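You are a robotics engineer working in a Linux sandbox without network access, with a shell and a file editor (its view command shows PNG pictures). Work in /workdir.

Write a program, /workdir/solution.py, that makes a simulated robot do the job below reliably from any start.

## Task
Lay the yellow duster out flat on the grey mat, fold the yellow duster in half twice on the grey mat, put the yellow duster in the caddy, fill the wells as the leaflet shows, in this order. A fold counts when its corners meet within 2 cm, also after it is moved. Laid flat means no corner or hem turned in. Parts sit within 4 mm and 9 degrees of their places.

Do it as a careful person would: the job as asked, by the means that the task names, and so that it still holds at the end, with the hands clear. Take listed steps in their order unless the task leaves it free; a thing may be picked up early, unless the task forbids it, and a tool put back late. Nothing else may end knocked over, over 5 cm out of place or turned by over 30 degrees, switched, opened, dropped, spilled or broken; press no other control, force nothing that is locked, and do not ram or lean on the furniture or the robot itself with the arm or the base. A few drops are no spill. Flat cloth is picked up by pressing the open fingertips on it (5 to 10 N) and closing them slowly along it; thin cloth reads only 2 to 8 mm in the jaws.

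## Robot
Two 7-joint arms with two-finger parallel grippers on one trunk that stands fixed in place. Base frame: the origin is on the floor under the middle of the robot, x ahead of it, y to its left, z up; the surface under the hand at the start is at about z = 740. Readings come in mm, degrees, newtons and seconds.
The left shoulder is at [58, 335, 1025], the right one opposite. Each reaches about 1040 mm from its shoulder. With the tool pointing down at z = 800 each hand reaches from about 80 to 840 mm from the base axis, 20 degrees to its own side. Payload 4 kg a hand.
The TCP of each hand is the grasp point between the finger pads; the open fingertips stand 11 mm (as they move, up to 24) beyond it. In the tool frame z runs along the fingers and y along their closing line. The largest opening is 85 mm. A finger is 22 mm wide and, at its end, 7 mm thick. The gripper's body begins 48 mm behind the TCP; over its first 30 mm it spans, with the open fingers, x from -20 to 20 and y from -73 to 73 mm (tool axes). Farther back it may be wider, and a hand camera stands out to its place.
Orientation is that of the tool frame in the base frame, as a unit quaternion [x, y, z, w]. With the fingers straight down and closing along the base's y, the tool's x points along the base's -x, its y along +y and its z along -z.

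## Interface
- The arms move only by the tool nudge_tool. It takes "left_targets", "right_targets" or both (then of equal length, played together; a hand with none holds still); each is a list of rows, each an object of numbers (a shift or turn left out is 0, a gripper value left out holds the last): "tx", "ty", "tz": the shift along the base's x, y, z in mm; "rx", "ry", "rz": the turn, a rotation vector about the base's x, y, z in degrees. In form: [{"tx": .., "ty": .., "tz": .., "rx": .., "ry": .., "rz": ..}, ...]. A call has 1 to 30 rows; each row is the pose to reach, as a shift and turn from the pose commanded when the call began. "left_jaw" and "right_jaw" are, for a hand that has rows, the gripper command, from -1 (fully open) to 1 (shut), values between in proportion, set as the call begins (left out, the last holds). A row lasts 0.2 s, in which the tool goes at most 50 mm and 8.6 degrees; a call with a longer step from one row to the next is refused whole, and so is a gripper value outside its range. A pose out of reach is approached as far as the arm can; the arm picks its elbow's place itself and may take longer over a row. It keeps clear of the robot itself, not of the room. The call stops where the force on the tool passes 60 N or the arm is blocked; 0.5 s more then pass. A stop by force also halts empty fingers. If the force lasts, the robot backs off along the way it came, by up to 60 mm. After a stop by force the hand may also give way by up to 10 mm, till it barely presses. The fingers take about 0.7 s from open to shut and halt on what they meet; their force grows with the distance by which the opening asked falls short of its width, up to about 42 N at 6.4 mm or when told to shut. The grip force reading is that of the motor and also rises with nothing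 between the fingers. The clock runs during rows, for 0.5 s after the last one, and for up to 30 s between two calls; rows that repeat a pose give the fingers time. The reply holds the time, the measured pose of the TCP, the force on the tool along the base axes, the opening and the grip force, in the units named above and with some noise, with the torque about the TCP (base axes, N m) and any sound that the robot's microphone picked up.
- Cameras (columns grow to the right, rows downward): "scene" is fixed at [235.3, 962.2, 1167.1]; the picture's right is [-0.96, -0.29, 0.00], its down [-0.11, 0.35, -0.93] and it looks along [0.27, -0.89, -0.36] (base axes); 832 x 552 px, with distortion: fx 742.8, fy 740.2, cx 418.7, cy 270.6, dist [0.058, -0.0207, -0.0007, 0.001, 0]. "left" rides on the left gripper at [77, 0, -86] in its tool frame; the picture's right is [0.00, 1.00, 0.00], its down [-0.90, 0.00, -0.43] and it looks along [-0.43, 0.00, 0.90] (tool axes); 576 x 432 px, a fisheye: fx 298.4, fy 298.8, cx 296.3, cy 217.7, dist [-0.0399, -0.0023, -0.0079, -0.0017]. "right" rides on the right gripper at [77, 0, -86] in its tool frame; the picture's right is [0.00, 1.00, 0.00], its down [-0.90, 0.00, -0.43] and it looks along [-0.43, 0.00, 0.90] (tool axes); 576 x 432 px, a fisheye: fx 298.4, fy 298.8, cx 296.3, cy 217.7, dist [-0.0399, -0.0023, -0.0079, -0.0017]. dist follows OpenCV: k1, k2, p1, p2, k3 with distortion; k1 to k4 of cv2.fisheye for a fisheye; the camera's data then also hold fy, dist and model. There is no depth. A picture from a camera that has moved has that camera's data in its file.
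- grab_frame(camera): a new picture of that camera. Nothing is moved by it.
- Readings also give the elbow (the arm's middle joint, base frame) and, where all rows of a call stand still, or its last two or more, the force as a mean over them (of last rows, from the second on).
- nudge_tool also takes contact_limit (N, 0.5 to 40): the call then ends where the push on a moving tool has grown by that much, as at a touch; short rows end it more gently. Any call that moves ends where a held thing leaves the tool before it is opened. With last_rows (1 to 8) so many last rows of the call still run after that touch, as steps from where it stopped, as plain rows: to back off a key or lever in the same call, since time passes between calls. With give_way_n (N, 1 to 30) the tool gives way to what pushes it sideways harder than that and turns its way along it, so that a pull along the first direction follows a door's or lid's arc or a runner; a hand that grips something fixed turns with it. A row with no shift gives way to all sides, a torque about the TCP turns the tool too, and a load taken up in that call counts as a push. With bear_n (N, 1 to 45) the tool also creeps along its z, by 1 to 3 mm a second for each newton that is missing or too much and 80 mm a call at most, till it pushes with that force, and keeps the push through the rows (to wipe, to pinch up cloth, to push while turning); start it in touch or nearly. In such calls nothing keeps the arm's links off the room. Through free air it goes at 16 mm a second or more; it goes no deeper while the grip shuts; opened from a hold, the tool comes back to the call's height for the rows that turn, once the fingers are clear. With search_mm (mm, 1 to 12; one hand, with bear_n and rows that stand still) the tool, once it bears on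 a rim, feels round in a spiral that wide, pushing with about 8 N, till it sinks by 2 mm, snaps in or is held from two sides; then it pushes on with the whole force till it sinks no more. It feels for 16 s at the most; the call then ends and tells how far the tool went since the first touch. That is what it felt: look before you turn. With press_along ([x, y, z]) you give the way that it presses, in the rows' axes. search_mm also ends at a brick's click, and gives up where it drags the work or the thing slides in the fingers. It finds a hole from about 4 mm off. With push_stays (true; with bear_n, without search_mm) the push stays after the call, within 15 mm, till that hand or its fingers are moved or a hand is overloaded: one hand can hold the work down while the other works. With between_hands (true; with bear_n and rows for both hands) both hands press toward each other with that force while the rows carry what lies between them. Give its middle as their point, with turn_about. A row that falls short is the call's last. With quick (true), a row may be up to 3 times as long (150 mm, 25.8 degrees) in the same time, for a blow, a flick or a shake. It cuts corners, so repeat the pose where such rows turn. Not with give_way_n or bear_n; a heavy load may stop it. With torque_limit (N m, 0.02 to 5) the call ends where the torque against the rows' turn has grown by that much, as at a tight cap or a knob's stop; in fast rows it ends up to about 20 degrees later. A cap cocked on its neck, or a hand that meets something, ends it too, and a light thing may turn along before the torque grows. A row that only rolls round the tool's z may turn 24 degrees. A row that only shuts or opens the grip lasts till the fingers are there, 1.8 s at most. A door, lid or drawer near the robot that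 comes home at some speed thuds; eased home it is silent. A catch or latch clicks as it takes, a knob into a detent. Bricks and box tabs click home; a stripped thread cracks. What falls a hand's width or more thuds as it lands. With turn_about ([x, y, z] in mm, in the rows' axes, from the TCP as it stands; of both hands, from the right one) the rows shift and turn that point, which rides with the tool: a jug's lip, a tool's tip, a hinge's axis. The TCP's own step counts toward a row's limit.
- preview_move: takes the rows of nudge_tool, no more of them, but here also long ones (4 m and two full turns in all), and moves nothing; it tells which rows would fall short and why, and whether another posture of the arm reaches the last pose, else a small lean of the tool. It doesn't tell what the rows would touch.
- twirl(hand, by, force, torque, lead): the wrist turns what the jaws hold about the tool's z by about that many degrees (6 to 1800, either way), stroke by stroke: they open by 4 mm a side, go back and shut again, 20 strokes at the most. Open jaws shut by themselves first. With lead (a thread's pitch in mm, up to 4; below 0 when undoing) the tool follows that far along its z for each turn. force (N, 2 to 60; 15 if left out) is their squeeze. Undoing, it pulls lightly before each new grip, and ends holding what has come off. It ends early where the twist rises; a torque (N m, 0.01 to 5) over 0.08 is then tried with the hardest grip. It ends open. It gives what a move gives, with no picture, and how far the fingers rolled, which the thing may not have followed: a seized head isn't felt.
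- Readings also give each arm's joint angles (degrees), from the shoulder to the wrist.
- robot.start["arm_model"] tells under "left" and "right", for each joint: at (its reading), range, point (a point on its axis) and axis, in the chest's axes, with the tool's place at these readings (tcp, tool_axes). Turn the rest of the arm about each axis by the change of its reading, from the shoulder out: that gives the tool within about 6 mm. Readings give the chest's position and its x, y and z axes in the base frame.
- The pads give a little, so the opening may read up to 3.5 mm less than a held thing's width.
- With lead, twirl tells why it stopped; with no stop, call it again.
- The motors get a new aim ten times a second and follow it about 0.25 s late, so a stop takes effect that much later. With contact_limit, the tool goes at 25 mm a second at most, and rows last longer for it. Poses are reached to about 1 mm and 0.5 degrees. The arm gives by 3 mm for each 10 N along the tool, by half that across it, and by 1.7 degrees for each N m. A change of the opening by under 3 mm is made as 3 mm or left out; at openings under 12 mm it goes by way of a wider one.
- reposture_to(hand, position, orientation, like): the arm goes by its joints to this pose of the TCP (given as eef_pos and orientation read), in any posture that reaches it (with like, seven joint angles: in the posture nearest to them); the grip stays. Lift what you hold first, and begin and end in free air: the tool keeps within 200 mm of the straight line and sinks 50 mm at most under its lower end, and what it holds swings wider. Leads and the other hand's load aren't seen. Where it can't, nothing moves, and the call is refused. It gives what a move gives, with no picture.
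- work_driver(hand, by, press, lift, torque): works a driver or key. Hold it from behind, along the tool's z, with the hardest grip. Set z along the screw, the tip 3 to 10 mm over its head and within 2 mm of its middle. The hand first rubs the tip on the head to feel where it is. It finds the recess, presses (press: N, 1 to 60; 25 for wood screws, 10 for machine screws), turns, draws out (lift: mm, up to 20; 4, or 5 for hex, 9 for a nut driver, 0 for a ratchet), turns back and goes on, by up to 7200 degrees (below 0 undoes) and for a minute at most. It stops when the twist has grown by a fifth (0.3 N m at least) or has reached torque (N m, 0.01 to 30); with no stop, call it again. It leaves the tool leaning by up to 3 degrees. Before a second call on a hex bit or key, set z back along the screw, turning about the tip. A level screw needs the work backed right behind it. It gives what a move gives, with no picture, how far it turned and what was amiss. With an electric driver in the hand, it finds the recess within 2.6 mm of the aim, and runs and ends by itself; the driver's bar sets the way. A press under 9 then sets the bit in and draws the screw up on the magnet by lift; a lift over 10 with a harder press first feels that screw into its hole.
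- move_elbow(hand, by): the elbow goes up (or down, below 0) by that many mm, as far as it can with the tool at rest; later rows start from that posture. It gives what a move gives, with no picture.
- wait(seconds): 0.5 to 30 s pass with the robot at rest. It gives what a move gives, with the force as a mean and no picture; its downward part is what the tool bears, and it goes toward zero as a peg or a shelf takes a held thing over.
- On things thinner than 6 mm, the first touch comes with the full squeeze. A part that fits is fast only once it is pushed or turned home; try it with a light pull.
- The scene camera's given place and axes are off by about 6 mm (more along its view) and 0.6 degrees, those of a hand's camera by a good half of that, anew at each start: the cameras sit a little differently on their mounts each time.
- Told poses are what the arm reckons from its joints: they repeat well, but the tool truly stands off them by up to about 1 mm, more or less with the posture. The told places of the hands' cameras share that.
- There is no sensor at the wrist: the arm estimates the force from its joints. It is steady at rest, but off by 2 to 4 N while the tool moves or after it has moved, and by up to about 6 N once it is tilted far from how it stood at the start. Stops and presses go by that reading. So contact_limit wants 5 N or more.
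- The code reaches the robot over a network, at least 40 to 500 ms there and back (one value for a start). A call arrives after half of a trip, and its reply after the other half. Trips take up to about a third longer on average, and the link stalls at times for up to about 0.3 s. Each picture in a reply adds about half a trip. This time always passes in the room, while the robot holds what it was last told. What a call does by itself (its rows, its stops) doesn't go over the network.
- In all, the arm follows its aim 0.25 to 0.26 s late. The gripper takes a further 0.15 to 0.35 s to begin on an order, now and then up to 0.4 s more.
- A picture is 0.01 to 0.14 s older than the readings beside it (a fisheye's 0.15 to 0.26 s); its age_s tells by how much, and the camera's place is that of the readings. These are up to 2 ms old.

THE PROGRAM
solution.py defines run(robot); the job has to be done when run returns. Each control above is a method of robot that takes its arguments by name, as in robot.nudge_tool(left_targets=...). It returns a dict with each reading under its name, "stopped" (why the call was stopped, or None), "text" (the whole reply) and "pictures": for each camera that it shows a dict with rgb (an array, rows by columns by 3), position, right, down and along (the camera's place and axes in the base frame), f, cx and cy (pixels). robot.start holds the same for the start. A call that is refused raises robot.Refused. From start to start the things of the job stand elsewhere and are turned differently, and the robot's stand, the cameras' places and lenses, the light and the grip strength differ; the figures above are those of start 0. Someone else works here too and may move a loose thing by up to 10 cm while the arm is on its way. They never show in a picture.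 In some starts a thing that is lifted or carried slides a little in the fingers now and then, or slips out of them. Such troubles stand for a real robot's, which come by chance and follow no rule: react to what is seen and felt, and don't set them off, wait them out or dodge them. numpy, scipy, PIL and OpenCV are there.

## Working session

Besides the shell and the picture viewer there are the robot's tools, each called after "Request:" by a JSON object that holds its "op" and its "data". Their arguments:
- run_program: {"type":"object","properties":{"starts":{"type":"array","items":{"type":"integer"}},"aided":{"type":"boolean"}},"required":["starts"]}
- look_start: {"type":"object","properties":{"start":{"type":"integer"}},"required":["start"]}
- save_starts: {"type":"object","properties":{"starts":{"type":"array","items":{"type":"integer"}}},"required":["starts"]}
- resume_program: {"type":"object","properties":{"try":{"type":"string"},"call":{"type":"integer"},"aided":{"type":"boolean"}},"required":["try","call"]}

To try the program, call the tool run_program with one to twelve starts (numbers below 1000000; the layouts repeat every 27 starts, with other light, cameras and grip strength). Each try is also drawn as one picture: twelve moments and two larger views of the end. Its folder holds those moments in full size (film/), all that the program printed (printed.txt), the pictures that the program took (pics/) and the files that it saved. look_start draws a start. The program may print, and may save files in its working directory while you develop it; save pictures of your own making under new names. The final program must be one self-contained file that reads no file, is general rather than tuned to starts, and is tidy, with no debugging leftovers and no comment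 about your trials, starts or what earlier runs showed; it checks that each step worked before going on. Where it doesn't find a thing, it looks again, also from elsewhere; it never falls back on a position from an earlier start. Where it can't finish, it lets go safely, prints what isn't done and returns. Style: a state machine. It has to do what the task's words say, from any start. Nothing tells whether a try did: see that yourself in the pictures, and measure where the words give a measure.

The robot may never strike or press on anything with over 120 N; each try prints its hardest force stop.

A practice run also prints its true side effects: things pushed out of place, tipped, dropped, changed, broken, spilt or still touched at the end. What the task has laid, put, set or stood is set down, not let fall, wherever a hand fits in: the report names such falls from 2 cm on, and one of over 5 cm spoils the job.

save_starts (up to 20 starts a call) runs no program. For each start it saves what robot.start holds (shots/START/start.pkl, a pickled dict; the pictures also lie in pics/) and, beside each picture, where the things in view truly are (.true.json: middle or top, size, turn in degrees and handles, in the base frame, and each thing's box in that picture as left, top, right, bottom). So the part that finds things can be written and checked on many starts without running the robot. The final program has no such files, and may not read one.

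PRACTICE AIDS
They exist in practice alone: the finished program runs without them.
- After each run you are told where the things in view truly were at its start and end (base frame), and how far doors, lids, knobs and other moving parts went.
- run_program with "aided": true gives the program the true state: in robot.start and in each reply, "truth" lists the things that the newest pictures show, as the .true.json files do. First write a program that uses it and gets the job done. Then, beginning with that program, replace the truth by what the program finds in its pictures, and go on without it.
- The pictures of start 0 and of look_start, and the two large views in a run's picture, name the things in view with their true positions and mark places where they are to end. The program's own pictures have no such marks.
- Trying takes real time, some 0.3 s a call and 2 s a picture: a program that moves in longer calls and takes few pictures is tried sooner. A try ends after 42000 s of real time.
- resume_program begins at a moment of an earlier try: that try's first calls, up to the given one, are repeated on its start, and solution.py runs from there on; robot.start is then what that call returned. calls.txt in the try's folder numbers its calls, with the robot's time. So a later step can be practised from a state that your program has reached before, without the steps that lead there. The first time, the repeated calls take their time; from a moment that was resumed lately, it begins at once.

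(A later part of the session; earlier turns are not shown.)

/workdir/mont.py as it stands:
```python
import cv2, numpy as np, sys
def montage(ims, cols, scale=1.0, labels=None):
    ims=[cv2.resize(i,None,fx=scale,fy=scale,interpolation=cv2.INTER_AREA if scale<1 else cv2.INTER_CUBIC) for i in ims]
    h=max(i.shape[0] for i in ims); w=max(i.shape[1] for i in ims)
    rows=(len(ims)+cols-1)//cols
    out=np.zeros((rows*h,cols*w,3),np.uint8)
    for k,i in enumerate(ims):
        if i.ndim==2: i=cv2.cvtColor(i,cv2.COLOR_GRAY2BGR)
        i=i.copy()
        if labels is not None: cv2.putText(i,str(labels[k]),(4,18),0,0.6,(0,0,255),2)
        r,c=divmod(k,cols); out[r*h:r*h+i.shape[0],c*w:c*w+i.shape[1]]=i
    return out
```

View /workdir/v/right0.png

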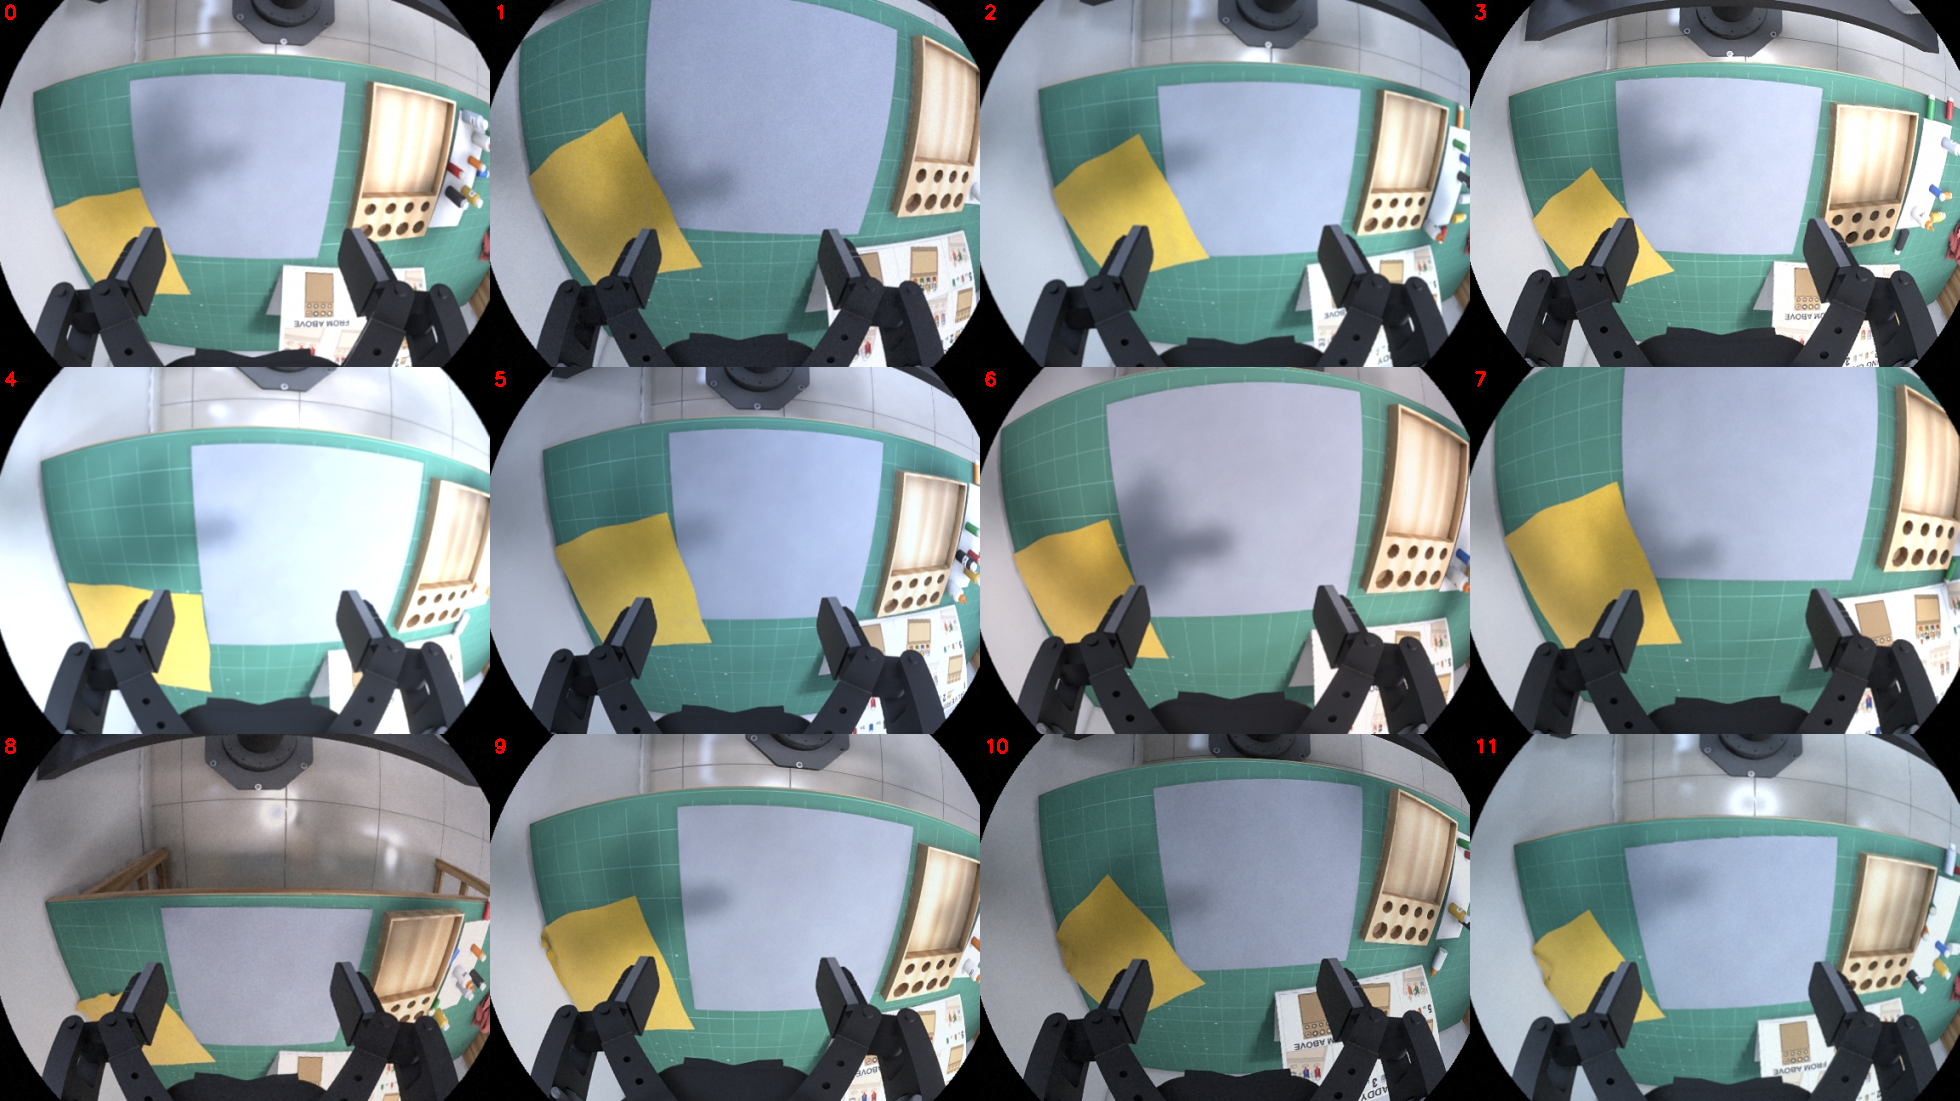

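View /workdir/v/right1.png

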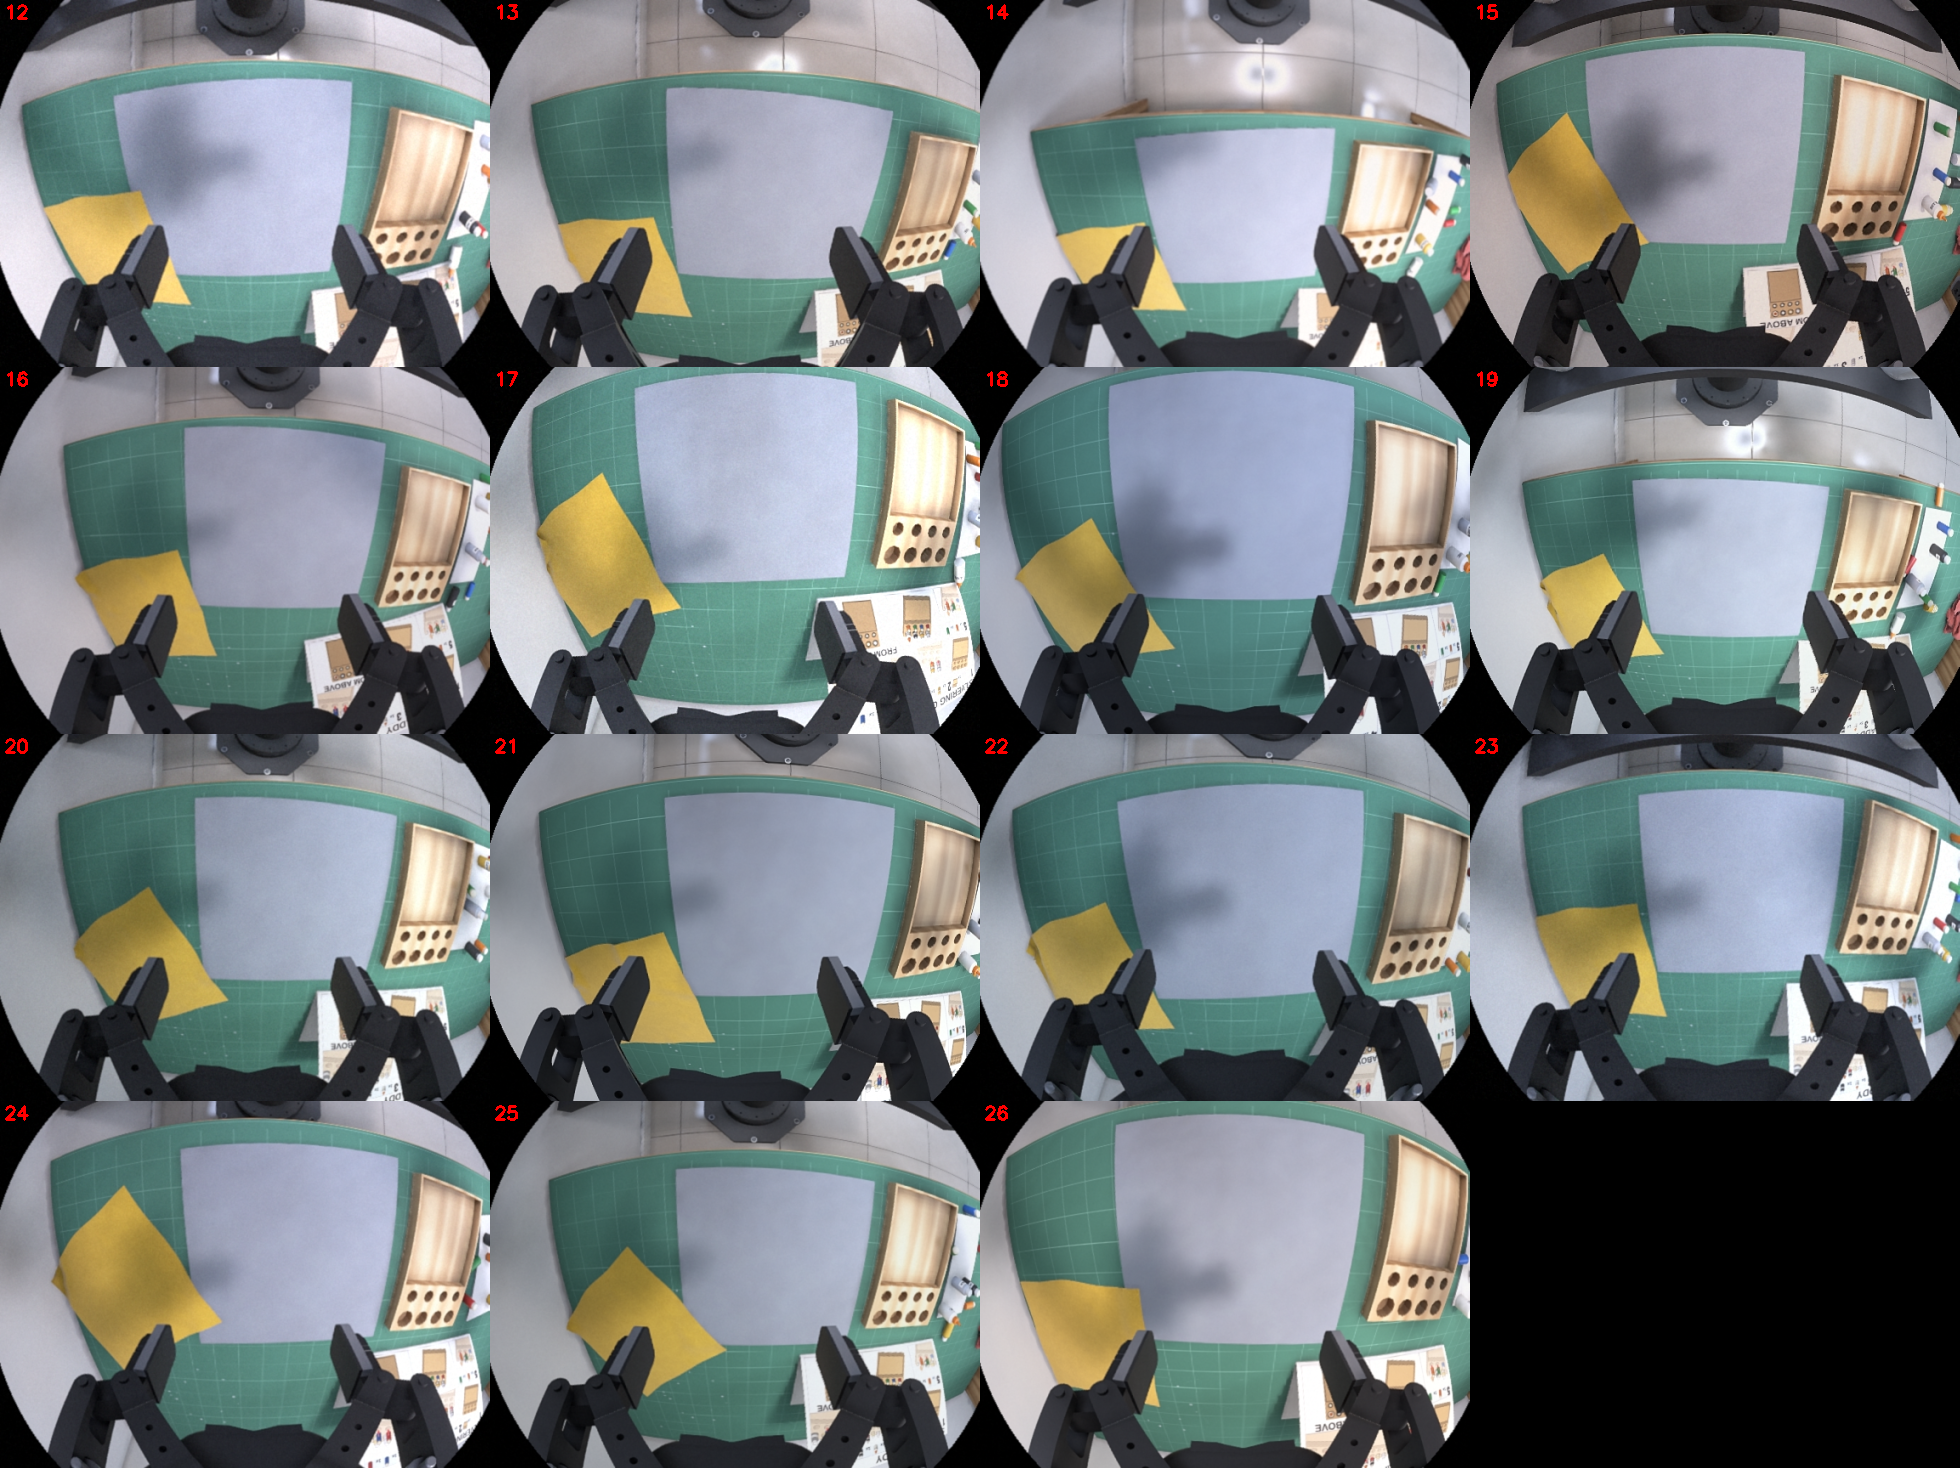

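View /workdir/v/left0.png

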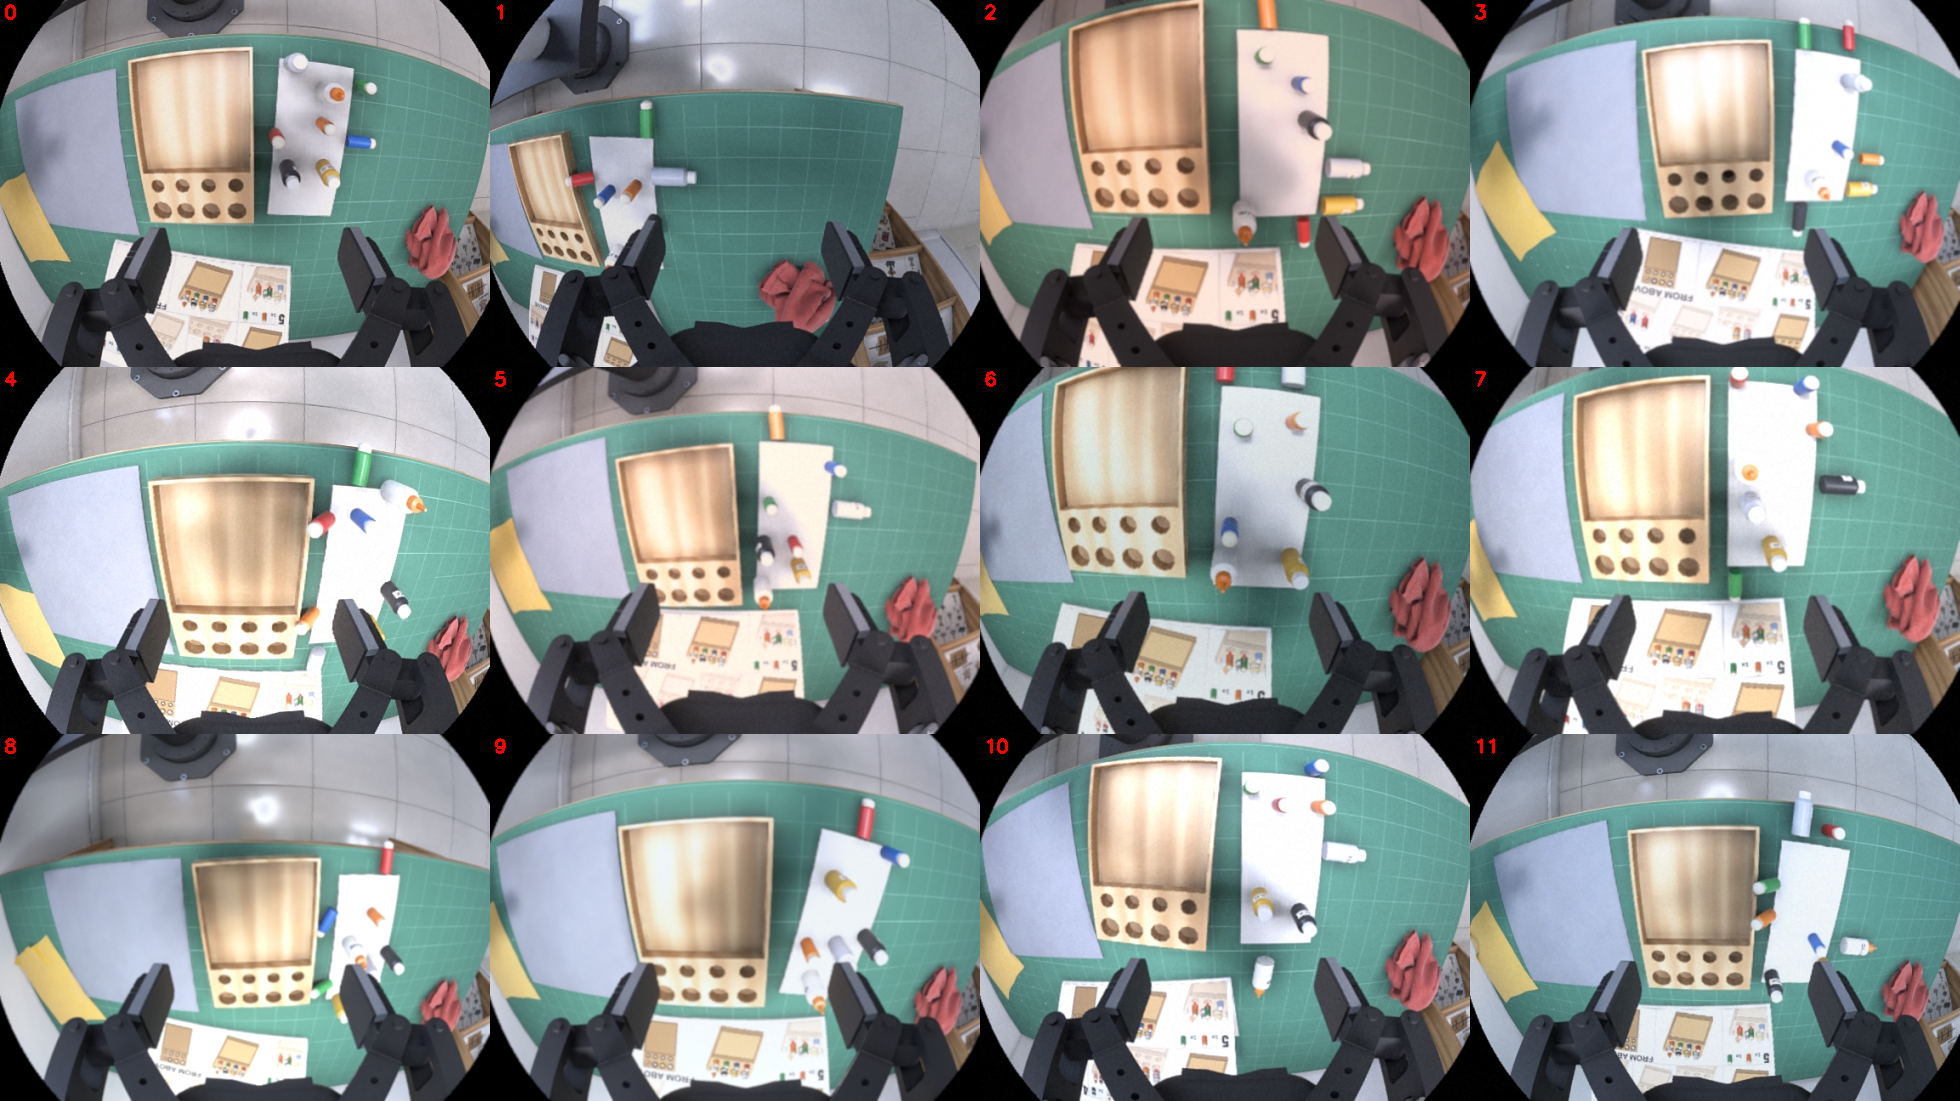

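```bash
cd /workdir; python3 -c "
from mont import *
a=cv2.imread('shots/12/pics/000_scene.png')[90:380,20:370]
b=cv2.imread('shots/14/pics/000_scene.png')[100:400,0:370]
cv2.imwrite('v/leaf.png',montage([a,b],2,2.6))
"
```

```text
(no output)
```

View /workdir/v/leaf.png

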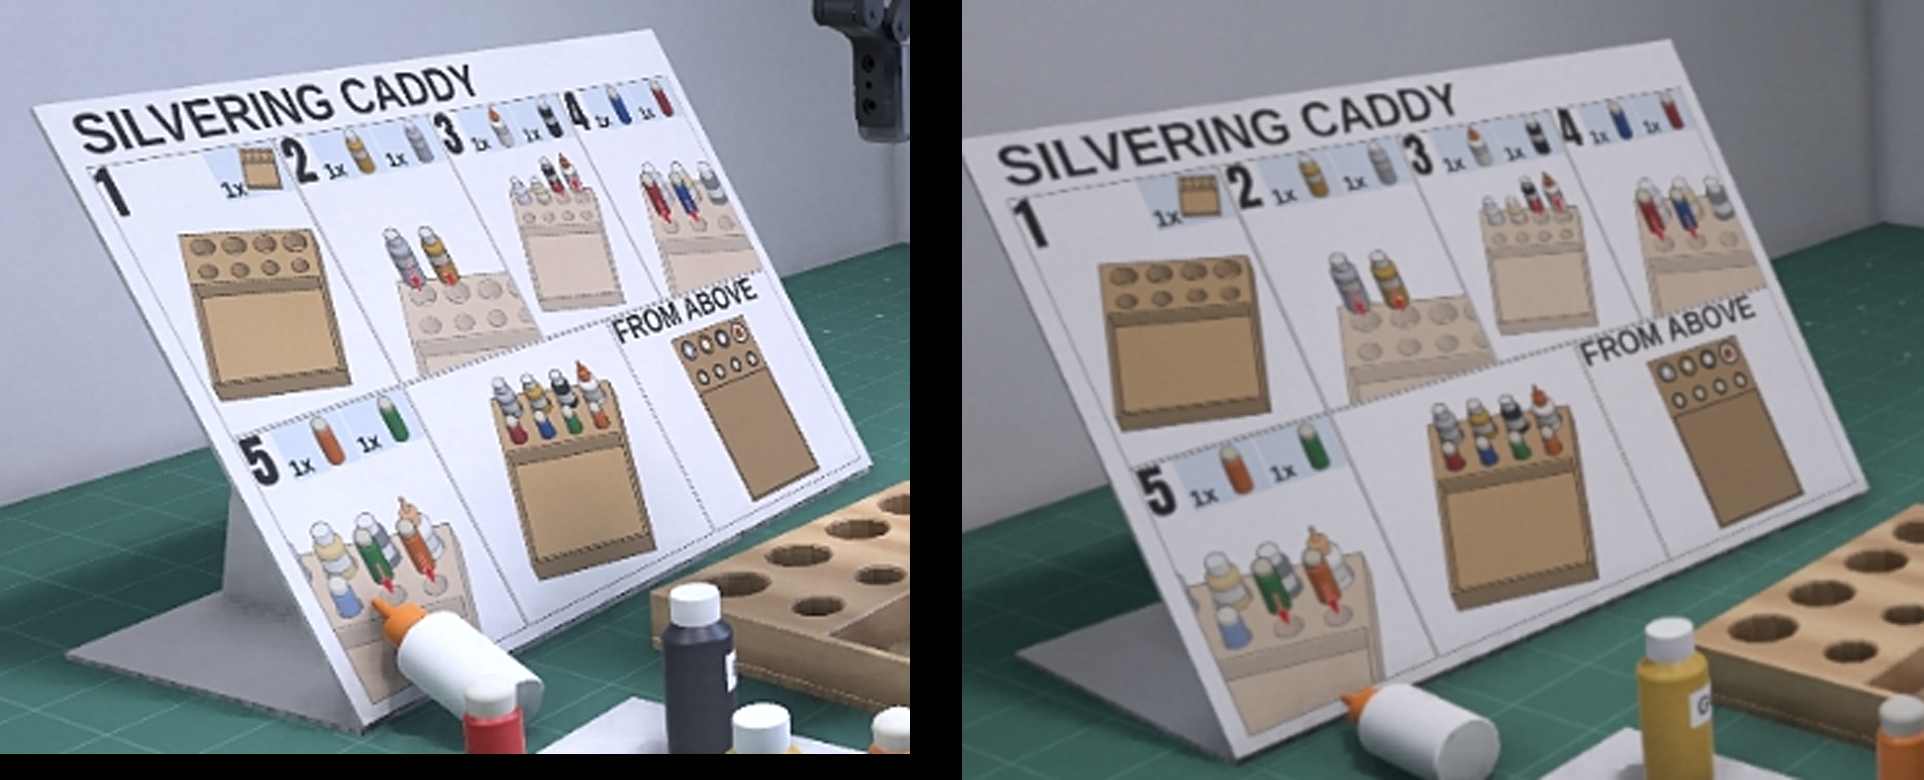

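```bash
cd /workdir; cat > solution.py <<'E'
import numpy as np, time, os, cv2
from scipy.spatial.transform import Rotation as Rot
def run(robot):
    print(os.getcwd(), os.listdir('.'), [a for a in dir(robot) if not a.startswith('_')])
    s=robot.start
    T={t['name']+('_top' if 'top' in t else ''):t for t in s['truth']}
    print(list(T))
    t=time.time()
    r=robot.nudge_tool(left_targets=[{'tx':20*(i+1),'ty':-15*(i+1),'tz':-20*(i+1)} for i in range(6)])
    print(time.time()-t, r.keys(), r['pictures'].keys() if r.get('pictures') else None); print(r['text'])
    t=time.time()
    r=robot.grab_frame(camera='left')
    print(time.time()-t, r.keys(), r['pictures'].keys()); print(r['text'])
    t=time.time()
    r=robot.preview_move(left_targets=[{'tx':400,'tz':-150}])
    print(time.time()-t, r.keys()); print(r['text'])
    t=time.time()
    r=robot.nudge_tool(left_targets=[{'ry':-7*(i+1),'tx':10*(i+1),'ty':-10*(i+1)} for i in range(5)])
    print(time.time()-t); print(r['text'])
    r=robot.grab_frame(camera='left')
    t=time.time()
    r=robot.wait(seconds=5)
    print(time.time()-t); print(r['text'])
E
```

```text
(no output)
```

Request:
{"op": "run_program", "data": {"starts": [0], "aided": true}}

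```text
start 0: the program ran to its end; ended at 10 s after 6 calls; force stops 0; side effects: none; picture: runs/003_start0/film.png
truly, at the start (base frame, mm): yellow duster middle [739.0, -464.0, 741.0], its own corners [[927.0, -582.0, 741.0], [858.0, -287.0, 742.0], [561.0, -350.0, 744.0], [630.0, -644.0, 738.0]], 100% lying open; grey mat top [545.0, -170.0, 744.0], turned -91.0 degrees; caddy top [466.0, 158.0, 746.0], turned -89.0 degrees; caddy middle [515.0, 158.0, 755.0], turned -89.0 degrees; silver paint bottle middle [384.0, 324.0, 783.0], turned 54.0 degrees; gold paint bottle middle [563.0, 388.0, 783.0], turned -92.0 degrees; black paint bottle middle [565.0, 322.0, 783.0], turned 179.0 degrees; white glue bottle middle [426.0, 380.0, 792.0], turned -155.0 degrees; red paint dauber middle [505.0, 299.0, 776.0], turned -138.0 degrees; blue paint dauber middle [513.0, 457.0, 751.0], turned 176.0 degrees; green paint dauber middle [411.0, 445.0, 770.0], turned -172.0 degrees; orange paint dauber middle [483.0, 378.0, 776.0], turned -108.0 degrees; grey mat middle [545.0, -170.0, 742.0], turned -91.0 degrees; bottle board middle [523.0, 361.0, 743.0], turned -93.0 degrees
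truly, at the end (base frame, mm): yellow duster middle [739.0, -464.0, 741.0], its own corners [[927.0, -582.0, 741.0], [858.0, -287.0, 742.0], [561.0, -350.0, 744.0], [630.0, -644.0, 738.0]], 100% lying open; grey mat top [545.0, -170.0, 744.0], turned -91.0 degrees; caddy top [466.0, 158.0, 746.0], turned -89.0 degrees; caddy middle [515.0, 158.0, 755.0], turned -89.0 degrees; silver paint bottle middle [384.0, 324.0, 783.0], turned 54.0 degrees; gold paint bottle middle [563.0, 388.0, 783.0], turned -92.0 degrees; black paint bottle middle [565.0, 322.0, 783.0], turned 179.0 degrees; white glue bottle middle [426.0, 380.0, 792.0], turned -155.0 degrees; red paint dauber middle [505.0, 299.0, 776.0], turned -138.0 degrees; blue paint dauber middle [513.0, 457.0, 751.0], turned 176.0 degrees; green paint dauber middle [411.0, 445.0, 770.0], turned -172.0 degrees; orange paint dauber middle [483.0, 378.0, 776.0], turned -108.0 degrees; caddy leaflet middle [871.0, 126.0, 873.0], turned -99.0 degrees; grey mat middle [545.0, -170.0, 742.0], turned -91.0 degrees; bottle board middle [523.0, 361.0, 743.0], turned -93.0 degrees
angles: [-2.6, 43.9, -40.2, 66.9, 27.1, 78.4, 145.3]
left_elbow: [348.1, 349.9, 1331.1]
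right_eef_pos: [438.3, -138.3, 1064.6]
right_orientation: [0.001, 1.0, 0.0, 0.0]
right_wrist_force: [-0.1, 0.6, -0.6]
right_torque: [-0.12, -0.05, -0.01]
right_width: 85.1
right_grip_force: 0.1
right_joint angles: [-1.9, 20.5, -41.2, 83.3, 13.5, 81.3, 140.3]
right_elbow: [203.0, -342.2, 1420.0]
left joints allow a turn about the tool's z of: [40.0, -360.0]
chest position: [0.1, -0.0, 1024.9]
chest axes: [[1.0, 0.0, 0.0], [0.0, 1.0, 0.0], [0.0, 0.0, 1.0]]
1.2119686603546143 dict_keys(['stopped', 'text', 'taken', 'truth', 'pictures']) dict_keys(['left'])
taken
0.36318111419677734 dict_keys(['stopped', 'text', 'left hand would fall short', 'truth', 'pictures'])
left hand would fall short: row 1 (row 1: joint 4 at its end (1 is at the shoulder); short by 259.0 mm and 0.0 degrees; no clear posture reaches the last pose from here)
1.3156347274780273
time: 3.9
left_eef_pos: [647.0, 119.7, 960.1]
left_orientation: [0.002, 0.955, 0.002, 0.298]
left_wrist_force: [-2.3, -1.3, -1.2]
left_torque: [-0.1, -0.11, 0.17]
left_width: 85.1
left_grip_force: 0.3
left_joint angles: [11.5, 31.2, -23.5, 95.1, 53.5, 35.3, 112.1]
left_elbow: [273.0, 293.0, 1386.0]
right_eef_pos: [438.5, -138.2, 1064.5]
right_orientation: [0.001, 1.0, 0.0, 0.0]
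right_wrist_force: [-0.1, 1.1, -1.1]
right_torque: [-0.21, -0.05, 0.06]
right_width: 85.1
right_grip_force: 0.0
right_joint angles: [-1.8, 20.5, -41.2, 83.2, 13.5, 81.3, 140.3]
right_elbow: [203.0, -342.2, 1420.0]
left joints allow a turn about the tool's z of: [70.0, -360.0]
chest position: [0.2, -0.0, 1024.9]
chest axes: [[1.0, 0.0, -0.0001], [0.0, 1.0, 0.0], [0.0001, 0.0, 1.0]]
4.987618923187256
time: 9.8
left_eef_pos: [646.7, 119.7, 960.1]
left_orientation: [0.002, 0.954, 0.001, 0.299]
left_wrist_force: [-1.9, -1.6, -1.1]
left_mean force: [-1.83, -1.58, -1.12]
left_torque: [0.05, -0.07, 0.22]
left_width: 85.1
left_grip_force: 0.0
left_joint angles: [11.5, 31.1, -23.4, 95.2, 53.7, 35.2, 111.9]
left_elbow: [272.0, 293.1, 1386.1]
right_eef_pos: [438.4, -138.4, 1064.6]
right_orientation: [0.001, 1.0, 0.0, 0.0]
right_wrist_force: [-0.2, 0.9, -1.2]
right_mean force: [-0.21, 1.04, -1.12]
right_torque: [-0.18, -0.05, 0.05]
right_width: 85.1
right_grip_force: 0.0
right_joint angles: [-1.9, 20.5, -41.2, 83.3, 13.5, 81.3, 140.4]
right_elbow: [203.0, -342.2, 1420.0]
chest position: [0.1, -0.0, 1024.9]
chest axes: [[1.0, 0.0, 0.0], [0.0, 1.0, 0.0], [0.0, 0.0, 1.0]]
```

```bash
cd /workdir; ls -R runs/003_start0; head -30 runs/003_start0/printed.txt; cat runs/003_start0/calls.txt; cat runs/003_start0/pics/*.true.json | python3 -c "
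import sys,re
s=sys.stdin.read(); print(re.findall(r'\{\"name\": \"caddy leaflet\".*?\}',s))"
```

```text
runs/003_start0:
calls.txt
film
film.png
pics
printed.txt
solution.py

runs/003_start0/film:
00_0s.png
01_0s.png
02_0s.png
03_10s.png
04_10s.png
05_10s.png
06_10s.png
07_10s.png
08_10s.png
09_10s.png
10_10s.png
11_10s.png

runs/003_start0/pics:
000_left.json
000_left.png
000_right.json
000_right.png
000_scene.json
000_scene.png
002_left.json
002_left.png
005_left.json
005_left.png
/workdir/runs/003_start0 ['.link', 'solution.py', 'printed.txt', 'pics'] ['Refused', 'start']
['yellow duster', 'grey mat_top', 'caddy_top', 'caddy', 'silver paint bottle', 'gold paint bottle', 'black paint bottle', 'white glue bottle', 'red paint dauber', 'blue paint dauber', 'green paint dauber', 'orange paint dauber', 'grey mat', 'bottle board']
1.6158905029296875 dict_keys(['stopped', 'text', 'time', 'left_eef_pos', 'left_orientation', 'left_wrist_force', 'left_torque', 'left_width', 'left_grip_force', 'left_joint angles', 'left_elbow', 'right_eef_pos', 'right_orientation', 'right_wrist_force', 'right_torque', 'right_width', 'right_grip_force', 'right_joint angles', 'right_elbow', "left joints allow a turn about the tool's z of", 'chest position', 'chest axes', 'truth', 'pictures']) None
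time: 1.8
left_eef_pos: [597.1, 169.3, 960.0]
left_orientation: [0.0, 1.0, 0.0, -0.002]
left_wrist_force: [-1.8, -1.0, 0.2]
left_torque: [-0.01, -0.25, 0.09]
left_width: 85.1
left_grip_force: 0.0
left_joint angles: [-2.6, 43.9, -40.2, 66.9, 27.1, 78.4, 145.3]
left_elbow: [348.1, 349.9, 1331.1]
right_eef_pos: [438.3, -138.3, 1064.6]
right_orientation: [0.001, 1.0, 0.0, 0.0]
right_wrist_force: [-0.1, 0.6, -0.6]
right_torque: [-0.12, -0.05, -0.01]
right_width: 85.1
right_grip_force: 0.1
right_joint angles: [-1.9, 20.5, -41.2, 83.3, 13.5, 81.3, 140.3]
right_elbow: [203.0, -342.2, 1420.0]
left joints allow a turn about the tool's z of: [40.0, -360.0]
chest position: [0.1, -0.0, 1024.9]
chest axes: [[1.0, 0.0, 0.0], [0.0, 1.0, 0.0], [0.0, 0.0, 1.0]]
1.2119686603546143 dict_keys(['stopped', 'text', 'taken', 'truth', 'pictures']) dict_keys(['left'])
taken
0.36318111419677734 dict_keys(['stopped', 'text', 'left hand would fall short', 'truth', 'pictures'])
left hand would fall short: row 1 (row 1: joint 4 at its end (1 is at the shoulder); short by 259.0 mm and 0.0 degrees; no clear posture reaches the last pose from here)
1.3156347274780273
time: 3.9
left_eef_pos: [647.0, 119.7, 960.1]
1 1.8 s nudge_tool
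2 2.0 s grab_frame
3 2.2 s preview_move
4 3.9 s nudge_tool
5 4.0 s grab_frame
6 9.8 s wait
[]cat: 'runs/003_start0/pics/*.true.json': No such file or directory
```

View /workdir/runs/003_start0/film.png

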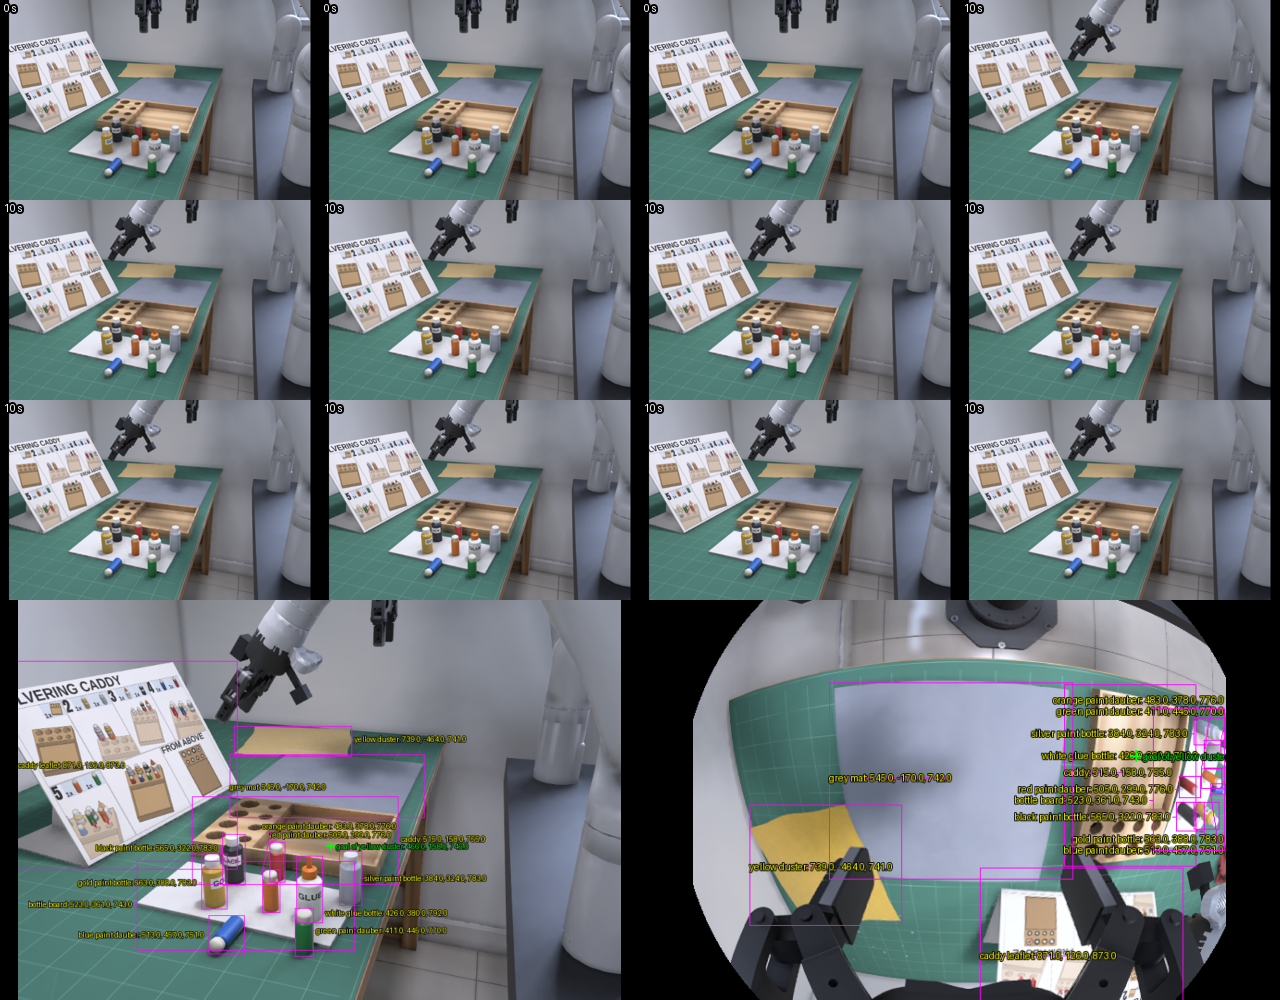

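```bash
mkdir -p /workdir/src; cd /workdir; cat > devlib.py <<'E'
import numpy as np, time, cv2, json, pickle
from scipy.spatial.transform import Rotation as Rot, Slerp
UP=np.array([0,0,1.])
DOWN=np.diag([-1.,1,-1])
def unit(v): v=np.asarray(v,float); return v/np.linalg.norm(v)
def rot(axis,deg): return Rot.from_rotvec(unit(axis)*np.radians(deg)).as_matrix()
def hdir(deg): return np.array([np.cos(np.radians(deg)),np.sin(np.radians(deg)),0])
def tool(yaw=0,lean=0,toward=0):
    """yaw about vertical, fingers lean by `lean` toward heading"""
    return rot(np.cross(hdir(toward),UP),lean)@rot(UP,yaw)@DOWN
def jaw(w): return float(np.clip(1-2*w/85,-1,1))
class Cam:
    def __init__(s,p):
        s.pos=np.array(p['position'],float)
        R=np.array([p['right'],p['down'],p['along']],float).T
        u,_,vt=np.linalg.svd(R); s.R=u@vt
        s.f=np.array([p['f'],p['fy']]); s.c=np.array([p['cx'],p['cy']]); s.k=np.array(p['dist']); s.fish=p['model']=='fisheye'
        s.rgb=p.get('rgb')
    def project(s,P):
        q=(np.asarray(P,float)-s.pos)@s.R
        if s.fish:
            r=np.hypot(q[...,0],q[...,1])+1e-9; t=np.arctan2(r,q[...,2]); t2=t*t; k=s.k
            d=t*(1+t2*(k[0]+t2*(k[1]+t2*(k[2]+t2*k[3]))))
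            d=np.where(t>1.35,9,d)
            return q[...,:2]*(d/r)[...,None]*s.f+s.c
        x=q[...,0]/q[...,2]; y=q[...,1]/q[...,2]; r2=x*x+y*y; k=s.k
        g=1+r2*(k[0]+r2*(k[1]+r2*k[4]))
        return np.stack([x*g+2*k[2]*x*y+k[3]*(r2+2*x*x),y*g+k[2]*(r2+2*y*y)+2*k[3]*x*y],-1)*s.f+s.c
    def ortho(s,x0,x1,y0,y1,z,step=1.):
        X,Y=np.meshgrid(np.arange(x1,x0,-step),np.arange(y1,y0,-step),indexing='ij')
        uv=s.project(np.stack([X,Y,np.full(X.shape,float(z))],-1)).astype(np.float32)
        return cv2.remap(s.rgb,uv[...,0],uv[...,1],cv2.INTER_LINEAR)
def loadcam(path):
    p=json.load(open(path+'.json')); p['rgb']=cv2.imread(path+'.png')[...,::-1].copy(); return Cam(p)
class Bot:
    def __init__(s,robot):
        s.robot=robot; s.r=robot.start; s.truth={}; s.note(robot.start); s.n=0
    def note(s,r):
        if 'left_eef_pos' in r: s.r=r
        for t in r.get('truth') or []:
            s.truth[t['name']+('_top' if 'top' in t else '')]=t
        s.n=getattr(s,'n',0)+1
        return r
    def pose(s,h): return np.array(s.r[h+'_eef_pos']),Rot.from_quat(s.r[h+'_orientation']).as_matrix()
    def look(s,c):
        r=s.note(s.robot.grab_frame(camera=c)); return Cam(r['pictures'][c])
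    def show(s,h,tag=''):
        r=s.r; print(s.n,tag,h,'t',r['time'],'p',r[h+'_eef_pos'],'F',r[h+'_wrist_force'],'w',r[h+'_width'],'g',r[h+'_grip_force'],'q',r[h+'_joint angles'],r['stopped'] or '')
    def play(s,paths,jaws=None,**kw):
        n=max(len(v) for v in paths.values())
        for k in range(0,n,30):
            a={}
            for h,v in paths.items():
                v=v+[v[-1]]*(n-len(v))
                p0,R0=s.pose(h); rows=[]; prev=np.zeros(3)
                for p,R in v[k:k+30]:
                    w=Rot.from_matrix(R@R0.T).as_rotvec(degrees=True); nw=np.linalg.norm(w)
                    if nw>90 and w@prev<0: w=w*(1-360/nw)
                    prev=w
                    rows.append(dict(zip(('tx','ty','tz','rx','ry','rz'),map(float,[*(p-p0),*w]))))
                a[h+'_targets']=rows
                if jaws and h in jaws and k==0: a[h+'_jaw']=jaw(jaws[h])
            r=s.note(s.robot.nudge_tool(**a,**kw))
            if r['stopped']: break
        return r
    def go(s,step=40,turn=7.5,jaws=None,left=None,right=None,**kw):
        goals={h:(g if isinstance(g,list) else [g]) for h,g in (('left',left),('right',right)) if g is not None}
        cur={h:s.pose(h) for h in goals}; paths={h:[] for h in goals}
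        for i in range(len(next(iter(goals.values())))):
            seg={}
            for h,g in goals.items():
                p,R=g[i]; p=np.asarray(p,float); R=cur[h][1] if R is None else R
                seg[h]=(p,R,Rot.from_matrix(R@cur[h][1].T).as_rotvec())
            n=max(max(np.linalg.norm(v[0]-cur[h][0])/step,np.degrees(np.linalg.norm(v[2]))/turn) for h,v in seg.items())
            n=max(1,int(np.ceil(n)))
            for h,(p,R,w) in seg.items():
                for k in range(1,n+1):
                    paths[h].append((cur[h][0]+(p-cur[h][0])*k/n,Rot.from_rotvec(w*k/n).as_matrix()@cur[h][1]))
                cur[h]=(p,R)
        return s.play(paths,jaws,**kw)
    def hold(s,jaws,n=3,**kw):
        a={}
        for h,w in jaws.items():
            a[h+'_targets']=[{'tz':0.}]*n
            if w is not None: a[h+'_jaw']=jaw(w)
        return s.note(s.robot.nudge_tool(**a,**kw))
    def duster(s):
        d=s.truth['yellow duster']; print('   duster',d.get('own_corners'),'open',d.get('lies_open'),'top',d['top_z']); return np.array(d['own_corners'])
E
cat > solution.py <<'E'
import sys; sys.path.insert(0,'/workdir')
from devlib import *
def run(robot):
    b=Bot(robot)
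    C=b.duster()
    c=C[2]; mid=C.mean(0); u=unit((mid-c)*[1,1,0])
    g=c+u*35; g[2]=744
    print('grasp',g)
    # closing axis along diagonal
    yaw=np.degrees(np.arctan2(u[1],u[0]))+90
    R=tool(yaw)
    b.go(right=(g+[0,0,60],R),left=([g[0]-30,g[1]+230,900],tool(0,35,-90)),jaws={'right':35}); b.show('right'); b.show('left')
    b.look('right'); b.look('left')
    b.go(right=[(g+[0,0,32],R)]); b.show('right')
    b.go(right=(g+[0,0,5],R),step=3,contact_limit=5); b.show('right','touch'); print(b.r['text'][:300])
    b.hold({'right':None},4,bear_n=7); b.show('right','bear'); print(b.r['text'][:300])
    b.look('left')
    for w in (25,15,0):
        b.hold({'right':w},2,bear_n=7); b.show('right','close')
    b.look('right'); b.look('left'); b.duster()
    p,_=b.pose('right')
    b.go(right=(p+[0,0,30],R),step=10); b.show('right','lift')
    b.look('right'); b.look('left'); b.duster()
    p,_=b.pose('right')
    b.go(right=(p+[-100,200,0],R),left=([g[0]-100,g[1]+430,950],tool(0,35,-90)),step=20); b.show('right','drag')
    b.look('right'); b.look('left'); b.look('scene'); b.duster()
    p,_=b.pose('right')
    b.go(right=(p+[0,0,-26],R),step=10); b.hold({'right':35},4)
    b.go(right=([450,-250,1050],tool(0)),step=30)
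    b.look('right'); b.look('left'); b.look('scene'); b.duster()
E
```

```text
(no output)
```

Request:
{"op": "run_program", "data": {"starts": [0], "aided": true}}

```text
start 0: the program crashed; ended at 6 s after 6 calls; force stops 0; side effects: none; picture: runs/004_start0/film.png
truly, at the start (base frame, mm): yellow duster middle [739.0, -464.0, 741.0], its own corners [[927.0, -582.0, 741.0], [858.0, -287.0, 742.0], [561.0, -350.0, 744.0], [630.0, -644.0, 738.0]], 100% lying open; grey mat top [545.0, -170.0, 744.0], turned -91.0 degrees; caddy top [466.0, 158.0, 746.0], turned -89.0 degrees; caddy middle [515.0, 158.0, 755.0], turned -89.0 degrees; silver paint bottle middle [384.0, 324.0, 783.0], turned 54.0 degrees; gold paint bottle middle [563.0, 388.0, 783.0], turned -92.0 degrees; black paint bottle middle [565.0, 322.0, 783.0], turned 179.0 degrees; white glue bottle middle [426.0, 380.0, 792.0], turned -155.0 degrees; red paint dauber middle [505.0, 299.0, 776.0], turned -138.0 degrees; blue paint dauber middle [513.0, 457.0, 751.0], turned 176.0 degrees; green paint dauber middle [411.0, 445.0, 770.0], turned -172.0 degrees; orange paint dauber middle [483.0, 378.0, 776.0], turned -108.0 degrees; grey mat middle [545.0, -170.0, 742.0], turned -91.0 degrees; bottle board middle [523.0, 361.0, 743.0], turned -93.0 degrees
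truly, at the end (base frame, mm): yellow duster middle [739.0, -464.0, 741.0], its own corners [[927.0, -582.0, 741.0], [858.0, -287.0, 742.0], [561.0, -350.0, 744.0], [630.0, -644.0, 738.0]], 100% lying open; grey mat top [545.0, -170.0, 744.0], turned -91.0 degrees; caddy top [466.0, 158.0, 746.0], turned -89.0 degrees; caddy middle [515.0, 158.0, 755.0], turned -89.0 degrees; silver paint bottle middle [384.0, 324.0, 783.0], turned 54.0 degrees; gold paint bottle middle [563.0, 388.0, 783.0], turned -92.0 degrees; black paint bottle middle [565.0, 322.0, 783.0], turned 179.0 degrees; white glue bottle middle [426.0, 380.0, 792.0], turned -155.0 degrees; red paint dauber middle [505.0, 299.0, 776.0], turned -138.0 degrees; blue paint dauber middle [513.0, 457.0, 751.0], turned 176.0 degrees; green paint dauber middle [411.0, 445.0, 770.0], turned -172.0 degrees; orange paint dauber middle [483.0, 378.0, 776.0], turned -108.0 degrees; grey mat middle [545.0, -170.0, 742.0], turned -91.0 degrees; caddy leaflet middle [871.0, 126.0, 873.0], turned -99.0 degrees
   duster [[927.0, -582.0, 741.0], [858.0, -287.0, 742.0], [561.0, -350.0, 744.0], [630.0, -644.0, 738.0]] open 1.0 top 746.0
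grasp [ 590.57962213 -368.70951509  744.        ]
1  right t 3.5 p [570.5, -338.7, 838.2] F [-0.1, 0.6, 0.5] w 34.8 g 0.1 q [-33.7, 90.9, -112.0, 88.9, 91.6, 111.8, 175.2] 
1  left t 3.5 p [553.5, -105.7, 915.0] F [0.6, -0.3, 0.0] w 85.1 g 0.0 q [5.7, 52.4, -47.5, 74.7, 13.2, 44.9, 139.1] 
4  right t 4.8 p [570.3, -338.3, 838.4] F [0.1, 0.4, 0.3] w 34.8 g 0.0 q [-33.6, 90.8, -111.9, 88.9, 91.6, 111.8, 175.1] 
Traceback (most recent call last):
  File "solution.py", line 15, in run
    b.go(right=(g+[0,0,5],R),step=3,contact_limit=5); b.show('right','touch'); print(b.r['text'][:300])
    ~~~~^^^^^^^^^^^^^^^^^^^^^^^^^^^^^^^^^^^^^^^^^^^^
  File "/workdir/devlib.py", line 80, in go
    return s.play(paths,jaws,**kw)
           ~~~~~~^^^^^^^^^^^^^^^^^
  File "/workdir/devlib.py", line 63, in play
    r=s.note(s.robot.nudge_tool(**a,**kw))
             ~~~~~~~~~~~~~~~~~~^^^^^^^^^^
Refused: row 1 steps farther than a row can; nothing moved
```

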